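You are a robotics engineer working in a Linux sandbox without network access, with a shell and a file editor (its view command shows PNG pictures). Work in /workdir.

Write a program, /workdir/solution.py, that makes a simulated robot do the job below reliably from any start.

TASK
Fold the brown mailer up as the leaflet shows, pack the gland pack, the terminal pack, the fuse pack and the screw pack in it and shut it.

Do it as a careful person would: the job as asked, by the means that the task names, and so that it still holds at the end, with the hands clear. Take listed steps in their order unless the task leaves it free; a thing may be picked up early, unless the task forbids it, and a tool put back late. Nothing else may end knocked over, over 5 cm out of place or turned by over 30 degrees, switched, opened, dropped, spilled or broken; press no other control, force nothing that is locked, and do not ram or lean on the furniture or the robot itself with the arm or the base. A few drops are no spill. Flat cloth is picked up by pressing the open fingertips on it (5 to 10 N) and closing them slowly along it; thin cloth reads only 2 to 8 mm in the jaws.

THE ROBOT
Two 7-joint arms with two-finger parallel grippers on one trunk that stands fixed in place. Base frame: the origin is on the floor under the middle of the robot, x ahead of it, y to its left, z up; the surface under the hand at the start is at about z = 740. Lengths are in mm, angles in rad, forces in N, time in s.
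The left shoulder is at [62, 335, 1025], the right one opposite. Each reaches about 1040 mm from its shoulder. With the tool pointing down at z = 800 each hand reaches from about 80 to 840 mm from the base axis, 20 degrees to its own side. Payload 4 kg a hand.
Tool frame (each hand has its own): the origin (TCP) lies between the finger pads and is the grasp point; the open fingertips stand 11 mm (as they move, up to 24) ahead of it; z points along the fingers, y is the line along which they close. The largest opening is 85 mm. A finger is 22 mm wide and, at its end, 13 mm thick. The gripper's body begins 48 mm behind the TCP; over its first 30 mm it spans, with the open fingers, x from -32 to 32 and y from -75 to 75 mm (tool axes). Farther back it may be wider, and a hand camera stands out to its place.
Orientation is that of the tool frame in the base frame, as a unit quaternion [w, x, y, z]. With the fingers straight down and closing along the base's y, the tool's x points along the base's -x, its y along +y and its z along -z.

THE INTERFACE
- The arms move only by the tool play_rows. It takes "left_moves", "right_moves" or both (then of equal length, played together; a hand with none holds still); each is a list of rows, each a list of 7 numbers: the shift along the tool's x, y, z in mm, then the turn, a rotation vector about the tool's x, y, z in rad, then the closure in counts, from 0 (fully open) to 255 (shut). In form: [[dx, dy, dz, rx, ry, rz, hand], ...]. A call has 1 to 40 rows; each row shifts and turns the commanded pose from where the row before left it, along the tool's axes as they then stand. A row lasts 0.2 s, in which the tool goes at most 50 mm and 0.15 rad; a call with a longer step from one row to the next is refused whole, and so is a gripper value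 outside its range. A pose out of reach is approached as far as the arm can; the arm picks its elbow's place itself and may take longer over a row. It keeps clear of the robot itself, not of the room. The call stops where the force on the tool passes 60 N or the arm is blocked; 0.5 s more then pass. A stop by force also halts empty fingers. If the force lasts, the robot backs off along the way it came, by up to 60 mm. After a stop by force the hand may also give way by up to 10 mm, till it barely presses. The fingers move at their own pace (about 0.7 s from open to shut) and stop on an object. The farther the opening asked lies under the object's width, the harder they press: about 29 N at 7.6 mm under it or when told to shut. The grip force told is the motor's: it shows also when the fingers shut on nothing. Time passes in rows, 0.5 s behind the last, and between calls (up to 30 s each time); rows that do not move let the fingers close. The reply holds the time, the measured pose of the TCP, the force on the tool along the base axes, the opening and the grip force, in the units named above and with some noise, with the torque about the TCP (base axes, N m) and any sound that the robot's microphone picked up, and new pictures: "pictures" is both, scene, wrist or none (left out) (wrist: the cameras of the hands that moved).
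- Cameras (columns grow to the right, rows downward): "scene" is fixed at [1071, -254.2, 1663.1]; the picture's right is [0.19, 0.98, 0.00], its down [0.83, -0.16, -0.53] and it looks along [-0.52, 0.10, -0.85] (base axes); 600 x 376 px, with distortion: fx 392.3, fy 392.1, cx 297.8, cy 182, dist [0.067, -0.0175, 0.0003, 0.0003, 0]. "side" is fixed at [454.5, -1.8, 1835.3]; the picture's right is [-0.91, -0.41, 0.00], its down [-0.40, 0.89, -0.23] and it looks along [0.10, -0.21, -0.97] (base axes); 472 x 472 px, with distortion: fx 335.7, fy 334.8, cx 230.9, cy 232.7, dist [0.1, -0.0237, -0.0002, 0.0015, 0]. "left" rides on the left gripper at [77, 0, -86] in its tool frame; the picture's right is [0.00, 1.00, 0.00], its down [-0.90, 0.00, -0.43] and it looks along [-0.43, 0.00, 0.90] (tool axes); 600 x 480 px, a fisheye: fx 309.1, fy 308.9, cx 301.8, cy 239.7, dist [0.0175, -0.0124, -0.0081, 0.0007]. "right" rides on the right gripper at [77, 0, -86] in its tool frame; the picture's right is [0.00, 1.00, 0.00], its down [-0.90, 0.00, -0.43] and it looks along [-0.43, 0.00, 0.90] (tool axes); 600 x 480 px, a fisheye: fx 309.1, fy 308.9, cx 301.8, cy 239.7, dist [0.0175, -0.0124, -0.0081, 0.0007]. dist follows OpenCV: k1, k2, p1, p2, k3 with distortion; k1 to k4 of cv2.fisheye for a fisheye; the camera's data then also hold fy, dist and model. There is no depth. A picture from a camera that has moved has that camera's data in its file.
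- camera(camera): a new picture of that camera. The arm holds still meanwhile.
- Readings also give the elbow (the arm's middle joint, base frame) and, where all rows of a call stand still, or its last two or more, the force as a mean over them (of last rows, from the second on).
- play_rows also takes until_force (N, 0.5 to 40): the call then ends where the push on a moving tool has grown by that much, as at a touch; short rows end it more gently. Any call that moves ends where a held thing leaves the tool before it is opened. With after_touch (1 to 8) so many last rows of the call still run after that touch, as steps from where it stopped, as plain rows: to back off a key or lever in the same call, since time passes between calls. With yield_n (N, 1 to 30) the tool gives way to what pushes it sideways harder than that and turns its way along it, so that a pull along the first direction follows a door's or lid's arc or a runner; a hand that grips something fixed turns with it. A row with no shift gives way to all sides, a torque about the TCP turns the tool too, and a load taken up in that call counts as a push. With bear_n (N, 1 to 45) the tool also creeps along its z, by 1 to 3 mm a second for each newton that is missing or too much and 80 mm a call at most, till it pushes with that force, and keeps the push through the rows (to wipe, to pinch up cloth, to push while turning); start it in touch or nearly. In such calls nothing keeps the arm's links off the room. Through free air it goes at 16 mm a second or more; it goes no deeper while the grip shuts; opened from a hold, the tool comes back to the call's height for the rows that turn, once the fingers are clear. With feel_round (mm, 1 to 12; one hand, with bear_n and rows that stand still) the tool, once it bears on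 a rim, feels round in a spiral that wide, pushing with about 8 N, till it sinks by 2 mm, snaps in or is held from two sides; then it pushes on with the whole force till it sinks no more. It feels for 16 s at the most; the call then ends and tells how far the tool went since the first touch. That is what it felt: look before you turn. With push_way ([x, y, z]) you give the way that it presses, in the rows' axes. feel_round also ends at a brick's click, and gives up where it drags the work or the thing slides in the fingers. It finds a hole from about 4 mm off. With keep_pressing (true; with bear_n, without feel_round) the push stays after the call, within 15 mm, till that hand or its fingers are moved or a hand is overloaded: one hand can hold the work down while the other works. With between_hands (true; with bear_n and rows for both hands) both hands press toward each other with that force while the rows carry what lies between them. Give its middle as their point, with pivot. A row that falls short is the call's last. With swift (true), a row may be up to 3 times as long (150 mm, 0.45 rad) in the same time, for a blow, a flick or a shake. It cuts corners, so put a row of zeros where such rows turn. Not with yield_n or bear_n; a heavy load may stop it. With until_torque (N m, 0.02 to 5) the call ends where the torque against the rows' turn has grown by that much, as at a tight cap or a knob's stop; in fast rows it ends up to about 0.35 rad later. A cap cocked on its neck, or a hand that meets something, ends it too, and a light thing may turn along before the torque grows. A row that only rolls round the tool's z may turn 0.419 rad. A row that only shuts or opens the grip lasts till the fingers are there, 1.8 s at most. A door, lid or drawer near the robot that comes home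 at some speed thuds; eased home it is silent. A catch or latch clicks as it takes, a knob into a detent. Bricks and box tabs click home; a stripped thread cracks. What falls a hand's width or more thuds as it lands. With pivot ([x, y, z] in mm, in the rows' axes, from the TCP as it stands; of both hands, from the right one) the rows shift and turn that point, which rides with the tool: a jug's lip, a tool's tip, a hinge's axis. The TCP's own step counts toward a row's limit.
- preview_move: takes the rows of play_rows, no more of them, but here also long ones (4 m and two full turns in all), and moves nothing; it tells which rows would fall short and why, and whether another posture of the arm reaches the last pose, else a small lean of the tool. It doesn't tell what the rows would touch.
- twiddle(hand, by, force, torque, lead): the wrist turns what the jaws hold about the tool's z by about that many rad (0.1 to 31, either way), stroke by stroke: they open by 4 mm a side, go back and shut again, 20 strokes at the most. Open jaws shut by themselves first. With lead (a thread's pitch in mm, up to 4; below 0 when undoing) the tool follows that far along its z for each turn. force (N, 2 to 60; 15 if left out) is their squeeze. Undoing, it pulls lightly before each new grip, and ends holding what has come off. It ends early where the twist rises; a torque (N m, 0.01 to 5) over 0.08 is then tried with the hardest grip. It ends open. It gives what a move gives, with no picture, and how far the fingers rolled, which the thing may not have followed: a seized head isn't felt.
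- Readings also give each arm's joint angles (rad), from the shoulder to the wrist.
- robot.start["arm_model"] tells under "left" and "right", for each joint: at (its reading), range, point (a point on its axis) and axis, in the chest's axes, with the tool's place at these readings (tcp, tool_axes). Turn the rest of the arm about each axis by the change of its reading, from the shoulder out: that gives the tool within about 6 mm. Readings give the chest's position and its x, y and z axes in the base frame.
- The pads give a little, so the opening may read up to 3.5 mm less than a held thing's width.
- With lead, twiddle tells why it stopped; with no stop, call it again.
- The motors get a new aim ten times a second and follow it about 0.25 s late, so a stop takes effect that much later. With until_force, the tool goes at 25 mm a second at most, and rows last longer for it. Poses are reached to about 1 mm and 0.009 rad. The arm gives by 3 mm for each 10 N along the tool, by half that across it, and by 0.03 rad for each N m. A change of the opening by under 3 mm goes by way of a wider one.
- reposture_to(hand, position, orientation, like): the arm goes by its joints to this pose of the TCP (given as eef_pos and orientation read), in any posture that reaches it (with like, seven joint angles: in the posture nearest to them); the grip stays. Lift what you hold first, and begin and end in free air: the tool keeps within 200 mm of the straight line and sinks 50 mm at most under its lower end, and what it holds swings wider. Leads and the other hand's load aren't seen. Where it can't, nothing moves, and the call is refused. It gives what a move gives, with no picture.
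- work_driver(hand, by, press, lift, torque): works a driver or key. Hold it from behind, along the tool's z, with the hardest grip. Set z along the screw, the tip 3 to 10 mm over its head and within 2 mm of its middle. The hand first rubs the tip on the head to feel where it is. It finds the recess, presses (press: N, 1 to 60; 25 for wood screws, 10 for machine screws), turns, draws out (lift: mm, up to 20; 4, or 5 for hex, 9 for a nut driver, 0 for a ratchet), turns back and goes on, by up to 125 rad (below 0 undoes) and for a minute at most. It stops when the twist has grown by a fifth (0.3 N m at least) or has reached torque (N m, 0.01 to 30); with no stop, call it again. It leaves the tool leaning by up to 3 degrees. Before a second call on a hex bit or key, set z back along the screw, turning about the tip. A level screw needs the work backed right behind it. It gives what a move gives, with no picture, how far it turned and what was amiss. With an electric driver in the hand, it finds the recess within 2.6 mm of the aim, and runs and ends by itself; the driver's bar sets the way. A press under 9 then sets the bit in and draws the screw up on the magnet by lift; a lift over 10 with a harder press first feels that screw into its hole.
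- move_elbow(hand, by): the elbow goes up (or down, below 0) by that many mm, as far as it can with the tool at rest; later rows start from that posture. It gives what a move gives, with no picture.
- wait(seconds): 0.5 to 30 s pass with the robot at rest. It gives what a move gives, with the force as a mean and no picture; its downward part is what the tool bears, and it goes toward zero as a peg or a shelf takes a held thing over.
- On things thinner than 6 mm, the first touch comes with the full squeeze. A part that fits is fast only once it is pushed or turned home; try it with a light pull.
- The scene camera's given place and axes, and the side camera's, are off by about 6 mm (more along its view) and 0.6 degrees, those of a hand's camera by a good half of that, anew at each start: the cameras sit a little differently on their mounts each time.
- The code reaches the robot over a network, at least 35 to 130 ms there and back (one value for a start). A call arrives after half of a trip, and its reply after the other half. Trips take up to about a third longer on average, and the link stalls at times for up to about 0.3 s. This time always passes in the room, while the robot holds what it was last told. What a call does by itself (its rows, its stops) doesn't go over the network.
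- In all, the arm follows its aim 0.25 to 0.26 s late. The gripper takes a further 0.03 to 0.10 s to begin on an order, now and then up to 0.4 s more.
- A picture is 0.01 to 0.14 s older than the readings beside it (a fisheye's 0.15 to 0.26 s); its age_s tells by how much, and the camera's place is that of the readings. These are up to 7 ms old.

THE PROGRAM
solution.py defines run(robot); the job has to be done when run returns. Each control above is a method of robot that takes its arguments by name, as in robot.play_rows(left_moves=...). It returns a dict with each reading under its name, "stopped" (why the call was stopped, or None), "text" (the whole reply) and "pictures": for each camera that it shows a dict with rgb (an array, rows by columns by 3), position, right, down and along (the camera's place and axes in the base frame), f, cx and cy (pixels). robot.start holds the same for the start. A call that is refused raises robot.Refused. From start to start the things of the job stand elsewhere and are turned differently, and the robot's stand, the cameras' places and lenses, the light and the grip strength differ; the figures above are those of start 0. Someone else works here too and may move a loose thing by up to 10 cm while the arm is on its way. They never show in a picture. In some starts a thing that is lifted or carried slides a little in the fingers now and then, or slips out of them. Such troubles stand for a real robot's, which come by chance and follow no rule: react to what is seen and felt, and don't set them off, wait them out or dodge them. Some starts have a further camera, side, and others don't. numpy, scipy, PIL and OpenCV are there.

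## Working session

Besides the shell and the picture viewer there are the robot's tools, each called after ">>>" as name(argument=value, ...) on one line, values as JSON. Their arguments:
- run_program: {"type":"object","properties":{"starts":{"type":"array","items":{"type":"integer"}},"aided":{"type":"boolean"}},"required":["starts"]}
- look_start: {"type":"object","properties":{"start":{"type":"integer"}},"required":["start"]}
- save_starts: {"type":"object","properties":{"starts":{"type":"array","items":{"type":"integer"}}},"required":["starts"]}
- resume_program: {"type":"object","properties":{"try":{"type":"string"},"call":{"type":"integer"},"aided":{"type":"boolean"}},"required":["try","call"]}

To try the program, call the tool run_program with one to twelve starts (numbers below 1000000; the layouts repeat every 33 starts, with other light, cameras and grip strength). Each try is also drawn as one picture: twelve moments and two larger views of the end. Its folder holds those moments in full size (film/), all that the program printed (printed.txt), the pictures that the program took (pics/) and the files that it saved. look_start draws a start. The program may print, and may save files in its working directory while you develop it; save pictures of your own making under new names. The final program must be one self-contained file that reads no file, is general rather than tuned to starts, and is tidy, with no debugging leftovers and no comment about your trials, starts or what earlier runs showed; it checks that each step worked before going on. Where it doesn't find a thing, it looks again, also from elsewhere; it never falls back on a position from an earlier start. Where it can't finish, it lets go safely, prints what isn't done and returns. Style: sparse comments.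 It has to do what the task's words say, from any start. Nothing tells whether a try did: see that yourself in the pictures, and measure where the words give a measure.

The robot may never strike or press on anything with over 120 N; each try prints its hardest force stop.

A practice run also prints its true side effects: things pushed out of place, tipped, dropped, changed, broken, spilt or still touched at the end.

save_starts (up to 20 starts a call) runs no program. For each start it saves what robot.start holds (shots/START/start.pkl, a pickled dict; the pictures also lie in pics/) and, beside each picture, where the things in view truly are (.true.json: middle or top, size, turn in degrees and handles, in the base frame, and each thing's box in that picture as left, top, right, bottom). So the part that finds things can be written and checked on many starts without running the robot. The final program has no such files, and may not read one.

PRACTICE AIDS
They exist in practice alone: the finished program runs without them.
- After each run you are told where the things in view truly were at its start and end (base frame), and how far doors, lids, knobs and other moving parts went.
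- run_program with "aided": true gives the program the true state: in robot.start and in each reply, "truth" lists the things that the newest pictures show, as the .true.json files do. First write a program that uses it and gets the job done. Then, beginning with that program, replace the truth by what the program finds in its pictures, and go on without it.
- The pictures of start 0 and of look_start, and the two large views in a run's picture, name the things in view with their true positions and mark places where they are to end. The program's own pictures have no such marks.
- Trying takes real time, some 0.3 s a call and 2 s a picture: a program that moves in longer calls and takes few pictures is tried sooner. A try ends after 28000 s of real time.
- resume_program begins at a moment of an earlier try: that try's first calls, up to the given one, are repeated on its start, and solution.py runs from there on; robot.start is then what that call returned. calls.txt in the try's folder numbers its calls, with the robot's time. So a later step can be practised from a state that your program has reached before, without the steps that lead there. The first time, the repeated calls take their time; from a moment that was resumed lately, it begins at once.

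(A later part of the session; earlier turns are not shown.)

```bash
cd /workdir; cat src/a_core.py src/z_dev.py
```

```text
import re
from contextlib import suppress
from itertools import product

import cv2
import numpy as np
from scipy.spatial import cKDTree
from scipy.spatial.distance import cdist
from scipy.spatial.transform import Rotation

HANDS, SIDES = ("left", "right"), (1, -1)
TABLE = 740.0
OPEN, SHUT = 0, 255


class Trouble(Exception):
    """A step went wrong, and may be tried again."""


class Lost(Exception):
    """The mailer is in no state to go on with."""


def cs(deg):
    return np.cos(np.radians(deg)), np.sin(np.radians(deg))


def wrap(deg, period=360):
    return (deg + period / 2) % period - period / 2


def rot(axis, deg):
    return Rotation.from_rotvec(np.array(axis, float) * np.radians(deg)).as_matrix()


def rz(deg):
    return rot([0, 0, 1], deg)


def tool(az, lean=0, toward=0):
    """Fingers down with the camera at azimuth az, then the body leaned toward an azimuth."""
    c, s = cs(toward)
    return rot([-s, c, 0], lean) @ rz(az) @ np.diag([1.0, -1, -1])


class Arms:
    """Moves the hands through poses in the base frame and keeps track of what they were told."""

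    def __init__(self, robot):
        self.robot, self.last = robot, robot.start
        self.model = robot.start.get("arm_model")
        self.aim = {h: self.pose(h) for h in HANDS}
        self.grip, self.clicks = {h: OPEN for h in HANDS}, 0

    def pose(self, hand):
        w, x, y, z = self.last[hand + "_orientation"]
        return np.array(self.last[hand + "_eef_pos"], float), Rotation.from_quat([x, y, z, w]).as_matrix()

    def force(self, hand):
        return np.array(self.last.get(hand + "_mean force", self.last[hand + "_contact_force"]), float)

    def opening(self, hand):
        return self.last[hand + "_opening"]

    def move(self, paths, step=45, turn=0.145, hold=0, carrying=False, **options):
        """paths: for each hand a list of (position, rotation[, grip]); the hands keep in step."""
        now = {h: (*self.aim[h], self.grip[h]) for h in paths}
        plan = []
        for i in range(max(map(len, paths.values()))):
            legs, count = {}, 1
            for h, path in paths.items():
                p, R, *grip = path[min(i, len(path) - 1)]
                shift, spin = p - now[h][0], Rotation.from_matrix(now[h][1].T @ R).as_rotvec()
                legs[h] = shift, spin, int(grip[0]) if grip else now[h][2]
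                count = max(count, np.linalg.norm(shift) / step, np.linalg.norm(spin) / turn)
            count = int(np.ceil(count))
            for _ in range(count):
                now = {h: (now[h][0] + shift / count, now[h][1] @ Rotation.from_rotvec(spin / count).as_matrix(), grip)
                       for h, (shift, spin, grip) in legs.items()}
                plan.append(now)
        plan += [now] * hold
        while plan:
            part, plan = plan[:40], plan[40:]
            self.last = self.robot.play_rows(**{h + "_moves": self.rows(h, part) for h in paths}, **options)
            self.clicks += self.last["text"].count("click")
            stopped, meant = self.last["stopped"], dict(self.aim)
            done = min(len(part), int(re.search(r"row (\d+)|$", stopped).group(1) or 1)) if stopped else len(part)
            for h, (p, R, grip) in part[done - 1].items():
                self.aim[h], self.grip[h] = (p, R), grip
            if stopped:
                self.aim = {h: self.pose(h) for h in HANDS}
                if carrying or "left the tool" not in stopped:
                    raise Trouble(stopped)
                rest = part[done - 1:] + plan
                return self.move({h: [row[h] for row in rest] if h in paths else [meant[h]] for h in HANDS}, 49, 0.149, **options)
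            for h in paths:
                (p, R), (want_p, want_R), load = self.pose(h), self.aim[h], np.linalg.norm(self.force(h))
                miss, twist = np.linalg.norm(p - want_p), np.degrees(Rotation.from_matrix(R.T @ want_R).magnitude())
                if miss > 15 + 0.9 * load or twist > 4 + 0.3 * load:
                    self.aim.update({h: self.pose(h) for h in paths})
                    raise Trouble(f"the {h} hand fell short by {miss:.0f} mm and {twist:.0f} degrees")
                if load < 1.5 and not plan:
                    self.aim[h] = p, R

    def rows(self, hand, plan):
        rows, (p, R) = [], self.aim[hand]
        for next_p, next_R, grip in (row[hand] for row in plan):
            rows.append([*map(float, R.T @ (next_p - p)), *map(float, Rotation.from_matrix(R.T @ next_R).as_rotvec()), grip])
            p, R = next_p, next_R
        return rows

    def go(self, hand, *path, **options):
        self.move({hand: list(path)}, **options)

    def wait(self, seconds):
        self.last = self.robot.wait(seconds=seconds)

    def raise_elbows(self):
        for h in HANDS:
            self.last = self.robot.move_elbow(hand=h, by=200)

    def give(self, hand, force, R):
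        """How far the hand yields to a force on it."""
        m = self.model[hand]
        frame, origin, points, axes = np.eye(3), np.zeros(3), [], []
        turns = np.array(self.last[hand + "_joint angles"]) - m["at"]
        for point, axis, q in zip(np.array(m["point"]), np.array(m["axis"]), turns):
            points.append(frame @ point + origin)
            axes.append(frame @ axis)
            step = Rotation.from_rotvec(axis * q).as_matrix()
            origin, frame = origin + frame @ (point - step @ point), frame @ step
        J = np.cross(axes, frame @ m["tcp"] + origin - points)
        soft = np.array([0.67] * 4 + [2.85] * 3) * 1e-6
        return J.T @ (soft * (J @ force)) + 0.14 * force + 0.24 * R[:, 2] * (R[:, 2] @ force)


import time, pickle, base64
np.set_printoptions(suppress=True, precision=1, linewidth=220)
SHORT = {'front wall': 'F', 'back wall': 'B', 'lid': 'L', 'tuck flap': 'T'}
def short(n):
    n = n[13:]
    return SHORT.get(n) or n[0] + ''.join(w[0].upper() for w in n.split()[1:])
def angles(r): return {short(t['name']): t['now'] for t in r.get('truth', []) if 'now' in t}
def truth(r, name='brown mailer'):
    for t in r.get('truth', []):
        if t['name'] == name: return t
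I=lambda a: '('+' '.join('%.1f'%x for x in a)+')'
def log(*a): print(*a, file=open('log.txt', 'a'))
def show(f, tag):
    r = f.arms.last; m = truth(r)
    ex = [l[:90] for l in r['text'].split('\n') if not l.startswith(('left', 'right', 'chest', 'time_s', 'stopped', 'stops so', 'pictures'))]
    tag.startswith('AGAIN') and print(tag[:110], 't%.0f' % r['time_s']); log(tag, 't%.0f' % r['time_s'], ' '.join('%s=%.0f' % kv for kv in sorted(angles(r).items()) if abs(kv[1]) > 0.9), '|',
          m and '%d,%d,%d y%d t%d' % (*m['centre'], m['yaw'], m['tilt']), *[x for s in SIDES for x in ('|', I(f.where(s)), I(f.felt(s)))], *ex)
def both_(*a): log(*a); print(*a)
Folder.show = show
SEEN = {}
def look(self, *cameras):
    out = []
    for camera in cameras:
        r = self.robot.camera(camera=camera); out.append(View(camera, r['pictures'][camera], self))
        SEEN.update({t['name']: t for t in r.get('truth', [])})
    return out
Eyes.look = look
def nick(n): return {'front':'F','back':'B','lid':'L','tuck':'T'}.get(n) or ('l' if n[1]>0 else 'r')+{'front ear':'FE','back ear':'BE','wing':'W','outer':'OW','top':'WT','inner':'IW'}[n[0]]
def report(j, tag):
    m = SEEN.get('brown mailer'); d = j.eyes.debug
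    log('SEE', tag, 't%.0f' % j.arms.last['time_s'], I(j.place), m and 'err '+I([*(j.place[:2]-m['centre'][:2]), wrap(j.place[2]-m['yaw'])]), 'n%d res%.2f u%s' % (len(d[1]), np.median(abs(d[1])), I(d[2][:3])),
        ' '.join('%s=%.0f' % (nick(k), v) for k, v in j.folds.items() if v != round(v)), '| true', ' '.join('%s=%.0f' % kv for kv in sorted(angles({'truth': SEEN.values()}).items()) if abs(kv[1]) > 0.9))
    SEEN.clear()
def report_pack(j, pack, place, score, misfit):
    m = SEEN.get(pack)
    log('PACK', pack[0], 't%.0f' % j.arms.last['time_s'], I(place), m and 'err '+I([*(place[:2]-m['centre'][:2]), wrap(place[2]-m['yaw'], 180)]), 'score %.2f misfit %.2f' % (score, misfit))
    SEEN.clear()
Job.report, Job.report_pack = report, report_pack
def mark(j, name):
    a, e = j.arms, j.eyes
    st = dict(job={k: v for k, v in vars(j).items() if k not in ('arms', 'eyes', 'folder', 'room')}, room=vars(j.room) if hasattr(j, 'room') else {}, aim=a.aim, grip=a.grip, place=j.place, mounts=e.mounts, table=e.table, fixed=e.fixed, model=a.model)
    print('@', name, a.last['time_s'], base64.b64encode(pickle.dumps(st)).decode(), file=open('marks.txt', 'a'))
def run(robot):
    names = [n for n, _ in STAGES]; first = 0
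    if RESUME:
        first = names.index(RESUME[0]); st = pickle.loads(base64.b64decode(RESUME[1]))
        j = Job.__new__(Job); j.arms = a = Arms(robot); j.seen = {}; j.eyes = e = Eyes.__new__(Eyes); j.folder = Folder(a); e.robot = robot
        j.room = Room.__new__(Room); vars(j.room).update(st.get('room', {})); vars(j).update(st['job']); a.aim, a.grip, a.model, j.place, e.mounts, e.table, e.fixed = (st[k] for k in ('aim', 'grip', 'model', 'place', 'mounts', 'table', 'fixed'))
        for h in HANDS:
            if np.linalg.norm(a.aim[h][0] - a.pose(h)[0]) > 40: a.aim[h], a.grip[h] = a.pose(h), counts(min(85, a.opening(h)))
    else: j = Job(robot)
    try:
        for n, fn in STAGES[first:]:
            mark(j, n); log('--', n)
            if n == STOP: break
            fn(j)
        else: mark(j, 'end')
        print('reached', n)
    except (Trouble, Lost, robot.Refused) as e:
        both_('TROUBLE in', n, e); j.folder.show('at'); log(j.arms.last['left_joint angles'], j.arms.last['right_joint angles'])
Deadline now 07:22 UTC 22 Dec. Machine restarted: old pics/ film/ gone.
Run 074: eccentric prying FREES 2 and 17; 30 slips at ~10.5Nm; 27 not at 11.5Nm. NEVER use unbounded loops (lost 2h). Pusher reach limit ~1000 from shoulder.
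```

```bash
cd /workdir; cat src/e_job.py
```

```text
HOME = np.array([503.0, 0, 90])
NOOK = np.array([171.3, 75.6, 0])
OUTLINE = spread((0, 0, 0), {}, {name: rim[0][::3] for name, rim in RIMS.items()})[:, :2]
HOLDS = {name: points for name in PANELS if len(points := within(PANELS[name][3], 9, 17))}


def outline(place):
    return OUTLINE @ rz(place[2])[:2, :2].T + place[:2]


class Job:
    def __init__(self, robot):
        self.arms, self.eyes = Arms(robot), Eyes(robot)
        self.folder = Folder(self.arms)
        self.place, self.folds = self.eyes.find_blank(self.eyes.first), {}
        self.packs, self.packed = {}, []

    @property
    def place(self):
        return np.r_[self.folder.centre[:2], self.folder.yaw]

    @place.setter
    def place(self, place):
        self.folder.centre, self.folder.yaw = np.r_[place[:2], TABLE], place[2]

    def attempt(self, step, *args, tries=3):
        for left in range(tries)[::-1]:
            try:
                return step(*args)
            except Trouble as trouble:
                self.folder.show("AGAIN " + str(trouble))
                if not left:
                    raise
                self.let_go()

    def let_go(self):
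        arms = self.arms
        arms.move({h: [arms.pose(h) + (counts(min(85, arms.opening(h) + 8)),)] for h in HANDS}, hold=3)
        for h in HANDS:
            p, R = arms.pose(h)
            if p[2] < 940:
                with suppress(Trouble):
                    p = p - 70 * R[:, 2]
                    arms.go(h, (p, R), (np.r_[min(p[0], 600), p[1], 1000], R), step=30)

    def rest(self, *sides):
        self.arms.move({HAND[s]: [(np.array([450.0, s * 340, 960]), tool(0), OPEN)] for s in sides})

    def unwind(self):
        """Rolls the wrists from their stops to the middle of their range."""
        arms, paths = self.arms, {}
        for s, h in HAND.items():
            p, R = np.array([480.0, s * 200, 1010]), arms.pose(h)[1]
            paths[h] = [(p, R), (p, R @ rz(-90 * s * np.sign(arms.last[h + "_joint angles"][6]))), (p, tool(0))]
        arms.move(paths, turn=0.149)
        arms.raise_elbows()

    def survey(self):
        """Looks the table over with the hands rolled both ways, which also shows how the cameras sit."""
        arms, eyes, (x, y, _), views = self.arms, self.eyes, self.place, []
        spot = {s: np.array([np.clip(x, 470, 560), np.clip(y, -80, 80) + s * 190, 980]) for s in SIDES}
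        for az in (-85, 85):
            arms.move({HAND[s]: [(spot[s], tool(0), OPEN)] for s in SIDES}, turn=0.149)
            arms.move({HAND[s]: [(spot[s], tool(s * az))] for s in SIDES}, turn=0.149, hold=2)
            views += eyes.look(*HANDS)
        views += eyes.look(*eyes.fixed)
        self.place = eyes.find_blank(views)
        self.room = Room(views, self.place)
        self.leaflet = eyes.find_leaflet(views, [(self.room.stand + 20, y, 0) for y in (-120, 120)])
        self.place = eyes.fit(views, self.place, {}, {}, calibrate=not self.caught())[0]; self.report("survey")
        self.room = Room(views, self.place); log("ROOM", self.room.edge, self.room.ends, self.room.stand, self.room.overlap(outline(self.place)).max().round())
        self.spot_packs(views)

    def caught(self):
        depth, across = self.on_leaflet(outline(self.place)).T
        log("DEPTH %.0f" % depth[abs(across) < 220].max(), I(self.leaflet), I(self.place))
        return depth[abs(across) < 220].max() > -10

    def spot_packs(self, views):
        allowed = self.room.open(15)
        for pack in PACKS:
            near, score = self.eyes.spot_pack(views, pack, allowed)
            if score > 0.6 and pack not in self.packed:
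                self.packs[pack] = near
                allowed = allowed & (cdist(SPOTS, [near])[:, 0] > 40)
        log("SPOT", *self.packs.values())

    def others(self, pack):
        return np.array([at for name, at in self.packs.items() if name != pack] + [(0, 0)])

    def side_of(self, pack):
        """Each hand takes the two packs that lie nearer to it, as long as it reaches them."""
        ys = {name: self.packs.get(name, (0, 0))[1] for name in PACKS}
        left = ys[pack] > 0 if abs(ys[pack]) > 150 else pack in sorted(ys, key=ys.get)[2:]
        return 1 if left else -1

    def look_round(self):
        self.rest(*SIDES)
        self.arms.move({HAND[s]: [(np.array([480.0, s * 330, 1060]), tool(0))] for s in SIDES}, hold=2)
        self.spot_packs(self.eyes.look(*HANDS, *self.eyes.fixed))

    def sight(self, hand, pack):
        """Hovers over a pack till it is seen to lie right below."""
        for _ in range(5):
            if pack in self.packs:
                aim = self.packs[pack]
                self.arms.go(hand, reaching(hand, (*aim, TABLE + 120), 0, OPEN_TIP) + (OPEN,), hold=2)
                view, = self.eyes.look(hand)
                allowed = self.room.open(0) & (cdist(SPOTS, [aim])[:, 0] < 150) & (cdist(SPOTS, self.others(pack)).min(1) > 36)
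                near, score = self.eyes.spot_pack([view], pack, allowed)
                place, misfit = self.eyes.fit_pack(view, pack, near); self.report_pack(pack, place, score, misfit)
                if score > 0.15 and misfit < 0.35:
                    self.packs[pack] = place[:2]
                    if np.linalg.norm(place[:2] - aim) < 30:
                        return place
                    continue
            self.look_round()
        raise Trouble(f"the {pack} wasn't found")

    def legs(self):
        """The way to slide the flat sheet home: for each leg, the nooks to hold it by and the places it passes."""
        (x, y, yaw), room, legs = self.place, self.room, []
        off = wrap(yaw - HOME[2])
        for goal in (0,) if abs(off) < 98 else (90 * np.sign(off), 0):
            nook = NOOK * (1, 1 if wrap((off + goal) / 2, 180) < 0 else -1, 1)
            path = []
            for yaw in HOME[2] + np.linspace(off, goal, int(abs(goal - off) / 7) + 2):
                nearest = room.edge + max(100, 24 + abs((rz(yaw) @ nook)[0]))
                farthest = room.stand - 25 - outline(np.r_[0, 0, yaw])[:, 0].max()
                path.append(np.r_[min(max(HOME[0], nearest), farthest), HOME[1], yaw])
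            start = np.r_[x, y, path[0][2]]
            legs.append((nook, [start, np.r_[min(x, path[0][0]), start[1:]], *path]))
            (x, y, _), off = path[-1], goal
        return legs

    def in_the_way(self, points, margin=0):
        """Which of the points the sheet would sweep over, or the hands as they fold it."""
        places = [place for _, path in self.legs() for a, b in zip(path, path[1:]) for place in np.linspace(a, b, 4)]
        swept = cKDTree(np.vstack([outline(place) for place in places])).query(points, distance_upper_bound=90)[0] < 55 + margin
        x, y = abs(points - HOME[:2]).T - margin
        return swept | (points[:, 0] < HOME[0] + 180 + margin) & (y < 340) | (x < 85) & (y < 460)

    def park(self, pack):
        side = self.side_of(pack)
        hand = HAND[side]
        self.rest(-side)
        (x, y, yaw), others = self.sight(hand, pack), self.others(pack)

        def elbow_room(grip):
            reach = rz(grip.azimuth(yaw))[:2, 1] * (grip.width / 2 + 20)
            return min(65, cdist([(x, y) + reach, (x, y) - reach], others).min())

        spots = SPOTS[self.room.open(60) & (cdist(SPOTS, others).min(1) > 115) & (cdist(SPOTS, [SHOULDER[hand][:2]])[:, 0] < 675)]
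        spots = spots[~self.in_the_way(spots, 22)]
        if not len(spots):
            raise Trouble(f"there is no room to set the {pack} aside")
        spot = spots[cdist(spots, [(600, side * 450), (x, y)]).dot((1, 0.4)).argmin()]
        grip = max((Grip(hand, pack, across) for across in (True, False)), key=elbow_room)
        grip.pick(self.arms, x, y, yaw, 35)
        grip.put(self.arms, *spot)
        self.packs[pack] = spot

    def misplaced(self, pack):
        if pack not in self.packs:
            return True
        at = self.packs[pack][None]
        return self.in_the_way(at)[0] or cdist(at, self.others(pack)).min() < 92

    def slide(self):
        """Slides the sheet along the next leg, with a fingertip in each of two opposite nooks of its outline."""
        arms, (nook, path) = self.arms, self.legs()[0]
        facing = wrap((path[0][2] + path[-1][2]) / 2, 180)

        def poses(place, height, gap=0, squeeze=0):
            Q, found = rz(place[2]), {}
            for corner in (nook, -nook):
                hand = HAND[1 if (Q @ corner)[1] > 0 else -1]
                point = np.r_[place[:2], TABLE + height] + Q @ (corner + gap * np.sign(corner))
                p, R = reaching(hand, point, wrap(place[2] - facing, 180) + facing, TIP)
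                found[hand] = p + arms.give(hand, -squeeze * Q @ corner / np.linalg.norm(corner), R), R, SHUT
            return found

        def through(*stops, **options):
            arms.move({h: [poses(*stop)[h] for stop in stops] for h in HANDS}, **options)

        through((path[0], 80, 12))
        arms.raise_elbows()
        through((path[0], 30, 12), hold=2)
        self.glance(*HANDS)
        shift = np.r_[self.place[:2] - path[0][:2], wrap(self.place[2] - path[0][2])]
        if np.any(abs(shift) > (35, 35, 12)):
            return through((path[0], 120, 12))
        path[0] = path[0] + shift
        through((path[0], 8, 12), (path[0], -3.5, 12), step=9); self.folder.show("down")
        through((path[0], -3.5, 0, 4), step=5, hold=1); self.folder.show("squeeze")
        if max(arms.pose(h)[0][2] + TIP * arms.pose(h)[1][2, 2] - poses(path[0], 0)[h][0][2] - TIP * arms.aim[h][1][2, 2] for h in HANDS) < 1.6:
            through(*[(place, -3.5, 0, 4) for place in path], step=22, hold=2); self.folder.show("carried")
            self.place = path[0] = path[-1]
        through((path[0], -1), (path[0], -1, 4), (path[0], 120, 6), step=20)

    def glance(self, *cameras):
        views = self.eyes.look(*self.eyes.fixed, *cameras)
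        self.place = self.eyes.fit(views, self.eyes.find_blank(views), {}, {})[0]; self.report("glance")

    def on_leaflet(self, points):
        """The points as depth past the leaflet's foot and place along it."""
        return (points - self.leaflet[:2]) @ rz(self.leaflet[2])[:2, :2]

    def leverage(self, straight):
        """Where to hold the sheet and where to push the leaflet, so that the caught part is twisted out, or drawn straight.
        Gives the holding hand's side, the two places and the length of the push."""
        def caught_of(names, slack):
            rim = self.on_leaflet(spread(self.place, {}, {name: RIMS[name][0] for name in names}, names)[:, :2])
            return rim[(abs(rim[:, 1]) < 225) & (rim[:, 0] > -slack)]

        def wrist(side, points, azimuth, length):
            return np.linalg.norm(points + length * np.transpose(cs(azimuth)) - SHOULDER[HAND[side]][:2], axis=1)

        caught, wings = caught_of(PANELS, 14), caught_of([("wing", s) for s in SIDES], 6)
        caught = caught[caught[:, 0] > min(-4, caught[:, 0].max() - 8)]
        holds, options = spread(self.place, {}, HOLDS, HOLDS)[:, :2], []
        for end, across, side in product(SIDES, range(-198, 199, 18), SIDES):
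            pivot, push = end * (end * caught[:, 1]).min(), self.leaflet[:2] + across * rz(self.leaflet[2])[:2, 1]
            length, heading = np.linalg.norm(push - holds, axis=1), np.degrees(np.arctan2(*(push - holds).T[::-1]))
            slant, _ = cs(heading - self.leaflet[2])
            stroke = np.clip(738 - wrist(-side, push, heading + 180 + side * 30, 257), 0, 125)
            gain = end * (across - pivot) * slant - 2 * ((caught - (0, pivot)) @ rz(end * 25)[:2, :2].T)[:, 0].max()
            gain += 150 * (len(wings) and end * (wings[:, 1].mean() - pivot) > 30)
            if straight:
                gain = 300 * slant - 2 * abs(across - caught[:, 1].mean())
            fit = (length > 245) & (slant > 0.92) & (stroke > 25) & (wrist(side, holds, heading + side * 45, 85) < 705)
            options += [(score, side, hold, push, way) for score, hold, way in zip((gain + 0.8 * stroke)[fit], holds[fit], stroke[fit])]
        if not options:
            raise Lost("the sheet is caught in the leaflet, out of reach")
        best = max(options, key=lambda option: option[0]); log("LEVER", I(self.leaflet), "depth %.0f from %.0f to %.0f" % (caught[:, 0].max(), caught[:, 1].min(), caught[:, 1].max()), "score %.0f" % best[0], best[1], I(best[2]), I(best[3]), round(best[4]))
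        return best[1:]

    def pry(self, straight):
        """Holds the sheet down and pushes the leaflet away from it, with no more force than it takes."""
        arms, (side, hold, push, stroke) = self.arms, self.leverage(straight)
        holder, pusher, heading = HAND[side], HAND[-side], np.degrees(np.arctan2(*(push - hold)[::-1]))
        way, aside = rz(heading)[:, 0], -side * rz(heading)[:, 1]

        def holding(height, force=(0, 0, 0)):
            R = tool(heading + side * 50, 16, heading + side * 45)
            return np.r_[hold, TABLE + height] - R @ (11, 0, TIP) + arms.give(holder, np.array(force), R), R, SHUT

        def pushing(by, height=28, force=0, out=0):
            R = tool(heading + side * 25, 56, heading + 180 + side * 30)
            return np.r_[push, TABLE + height] + by * way + out * aside - R[:, 2] * TIP + arms.give(pusher, force * (way - (0, 0, 0.35)), R), R, SHUT

        arms.move({holder: [holding(110)], pusher: [(np.array([540.0, push[1] - side * 250, 980]), tool(0), OPEN)]}, hold=1)
        x, y, yaw = self.place
        self.glance(*HANDS)
        hold, push = (self.place[:2] + rz(self.place[2] - yaw)[:2, :2] @ (point - (x, y)) for point in (hold, push))
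        arms.go(holder, holding(15))
        arms.go(holder, holding(4, (0, 0, -15)), step=10, hold=1); self.folder.show("held")
        arms.go(pusher, pushing(-60, 110, out=60), pushing(-35))
        gone, force = -35, 0
        for _ in range(36):
            want = min(force + 6, 46)
            load = -0.55 * want * way - (0, 0, min(13 + want, 55))
            arms.move({holder: [holding(4, load)], pusher: [pushing(min(gone + np.interp(force, (4, 38), (10, 2)), stroke + 5), force=want)]}, step=5, hold=1)
            force, gone = max(0, -way @ arms.force(pusher)), way @ (arms.pose(pusher)[0] - pushing(0)[0])
            log("push %.0f at %.0f" % (want, gone), I(arms.force(pusher)), I(arms.force(holder)), truth(arms.last) and (truth(arms.last)["centre"], truth(arms.last)["yaw"]))
            if gone > stroke - 0.4 * force:
                break
        arms.move({holder: [holding(4, (0, 0, -15))], pusher: [pushing(gone - 20, 35), pushing(gone - 30, 90), pushing(-60, 120, out=90)]}, step=30)
        self.rest(-side)
        arms.go(holder, holding(8), holding(120))

    def bring_home(self):
        for _ in range(14):
            self.survey()
            off = np.r_[self.place[:2] - HOME[:2], wrap(self.place[2] - HOME[2])]
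            if self.caught():
                self.attempt(self.pry, tries=1)
            elif any(map(self.misplaced, PACKS)):
                for pack in filter(self.misplaced, PACKS):
                    self.attempt(self.park, pack)
            elif np.any(abs(off - (2, 0, 0)) > (6, 12, 2.5)):
                self.attempt(self.slide, tries=1)
            else:
                return
        raise Trouble("the sheet couldn't be brought before the robot")

    def look(self, hinges=(), sides=SIDES):
        """Finds the mailer anew, and the folds of those hinges that may be far from where they should be."""
        f, eyes = self.folder, self.eyes
        doubt = {name: 3 for name in ("front", "back", "lid") if name in self.folds} | dict.fromkeys(hinges, 8)
        for post in ((215, -60, 230), (270, -90, 290)):
            self.arms.move({HAND[s]: [f.pose(s, post, az=OUT, lean=20) + (OPEN,)] for s in sides}, hold=2)
            views = eyes.look(*[HAND[s] for s in sides], *eyes.fixed)
            self.place, self.folds, agreeing = eyes.fit(views, *eyes.match(views, self.place, self.folds, hinges), doubt, reaches=(8, 5, 4, 3)); self.report("look")
            if agreeing > 260:
                return views
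        raise Lost("the mailer doesn't lie as it should")

    def fold(self, what, act, goals, slack, sides=SIDES):
        """Does a step till the hinges are seen to stand at their goals."""
        for _ in range(3):
            self.seen, self.folds = self.folds, self.folds | goals
            try:
                act()
                self.look(slack, sides)
            except Trouble as trouble:
                self.folder.show("AGAIN " + str(trouble))
                self.let_go()
                self.look(slack)
                continue
            if all(abs(self.folds[name] - goals[name]) < slack[name] for name in slack):
                return
            self.folder.show("AGAIN " + what)
        raise Trouble(f"the {what} didn't fold")

    def raise_front(self):
        self.look()
        self.fold("front wall", lambda: self.folder.front_wall(160), {"front": 87, ("front ear", 1): -12, ("front ear", -1): -12}, {"front": 9})

    def raise_back(self):
        self.fold("back wall", lambda: self.folder.back_wall(162), {"back": 92, "lid": 5}, {"back": 11})

    def fold_ears(self, s):
        def act():
            f.hold_front(-s)
            f.ears(s, 160)
            f.free_front(-s)

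        f, ears = self.folder, [("front ear", s), ("back ear", s)]
        self.fold("ears", act, dict.fromkeys(ears, 90) | {"back": 82}, dict.fromkeys(ears, 30) | {"back": 30})

    def roll_side(self, s):
        def act():
            clicks = self.arms.clicks
            f.hold_front(-s)
            if max(self.seen.get(wall, 0) for wall in walls) > 20:
                f.flatten_side(s)
            f.prop_back(s)
            f.side_wall(s)
            f.lock_side(s)
            f.seat_side(s, clicks)
            f.free_front(-s)

        f, walls = self.folder, [("outer", s), ("top", s), ("inner", s)]
        self.fold("side wall", act, dict.fromkeys(walls, 90) | {"back": 86}, dict(zip(walls, (10, 35, 35))))

    def slots(self):
        order = sorted(PACKS, key=lambda pack: -self.packs[pack][1])
        pairs = {s: sorted(order[::s][:2], key=lambda pack: -s * PACKS[pack][0]) for s in SIDES}
        return [(pairs[s][i], s, min(76 - PACKS[pairs[s][i]][0] / 2, 45), row * (3.5 + PACKS[pairs[s][i]][1] / 2)) for i, row in enumerate((1, -1)) for s in SIDES]

    def make_room(self, pack, side):
        """Keeps the mailer in the middle, unless the hand needs that room to pick up a pack."""
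        y = side * np.clip(side * self.packs[pack][1] - 250, -160, 0)
        if abs(y - self.place[1]) > 25:
            self.rest(side)
            self.folder.drag(-side, y)
            self.look()

    def stow(self, pack, side, u, v):
        hand = HAND[side]
        self.make_room(pack, side)
        self.rest(-side)
        grip = Grip(hand, pack, off=max(v - 14, 0))
        grip.pick(self.arms, *self.sight(hand, pack), 80)
        grip.stow(self.folder, side, u, v)

    def holds(self, pack):
        """Whether the pack shows in the mailer; if not, it is looked for."""
        views, (length, width, height) = self.look()[:2], PACKS[pack]
        floor = plane(np.arange(-84, 85, 4), np.arange(-52, 53, 4), height + 3) @ rz(self.place[2]).T + (*self.place[:2], 0)
        log("HOLDS", pack, I([view.sample(view.coloured(pack), floor).sum() * 16 / length / width for view in views]))
        if max(view.sample(view.coloured(pack), floor).sum() for view in views) * 16 > 0.5 * length * width:
            return True
        self.look_round()
        return np.all(abs((self.packs[pack] - self.place[:2]) @ rz(self.place[2])[:2, :2]) < (90, 55))

    def fill(self):
        self.look_round()
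        for pack, *slot in self.slots():
            for _ in range(5):
                try:
                    self.stow(pack, *slot)
                except Trouble as trouble:
                    self.folder.show("AGAIN " + str(trouble))
                    self.let_go()
                if self.holds(pack):
                    self.packed.append(pack)
                    del self.packs[pack]
                    break
            else:
                raise Trouble(f"the {pack} didn't get in")

    def fold_wings(self):
        def act():
            f.both(lambda s: [f.pose(s, (190, 0, 230), az=OUT, lean=12)])
            self.arms.raise_elbows()
            f.wings()
            f.lower_lid(1)

        f, wings = self.folder, [("wing", s) for s in SIDES]
        self.fold("wings", act, dict.fromkeys(wings, 88) | {"back": 91, "lid": 65}, dict.fromkeys(wings, 25) | {"lid": 20}, [1])

    def shut(self):
        def act():
            f.tuck(1)
            f.tuck_in(1)
            f.press_lid(1)

        f = self.folder
        self.fold("lid", act, {"back": 86, "lid": 93, "tuck": 86}, {"lid": 6, "tuck": 20})
```

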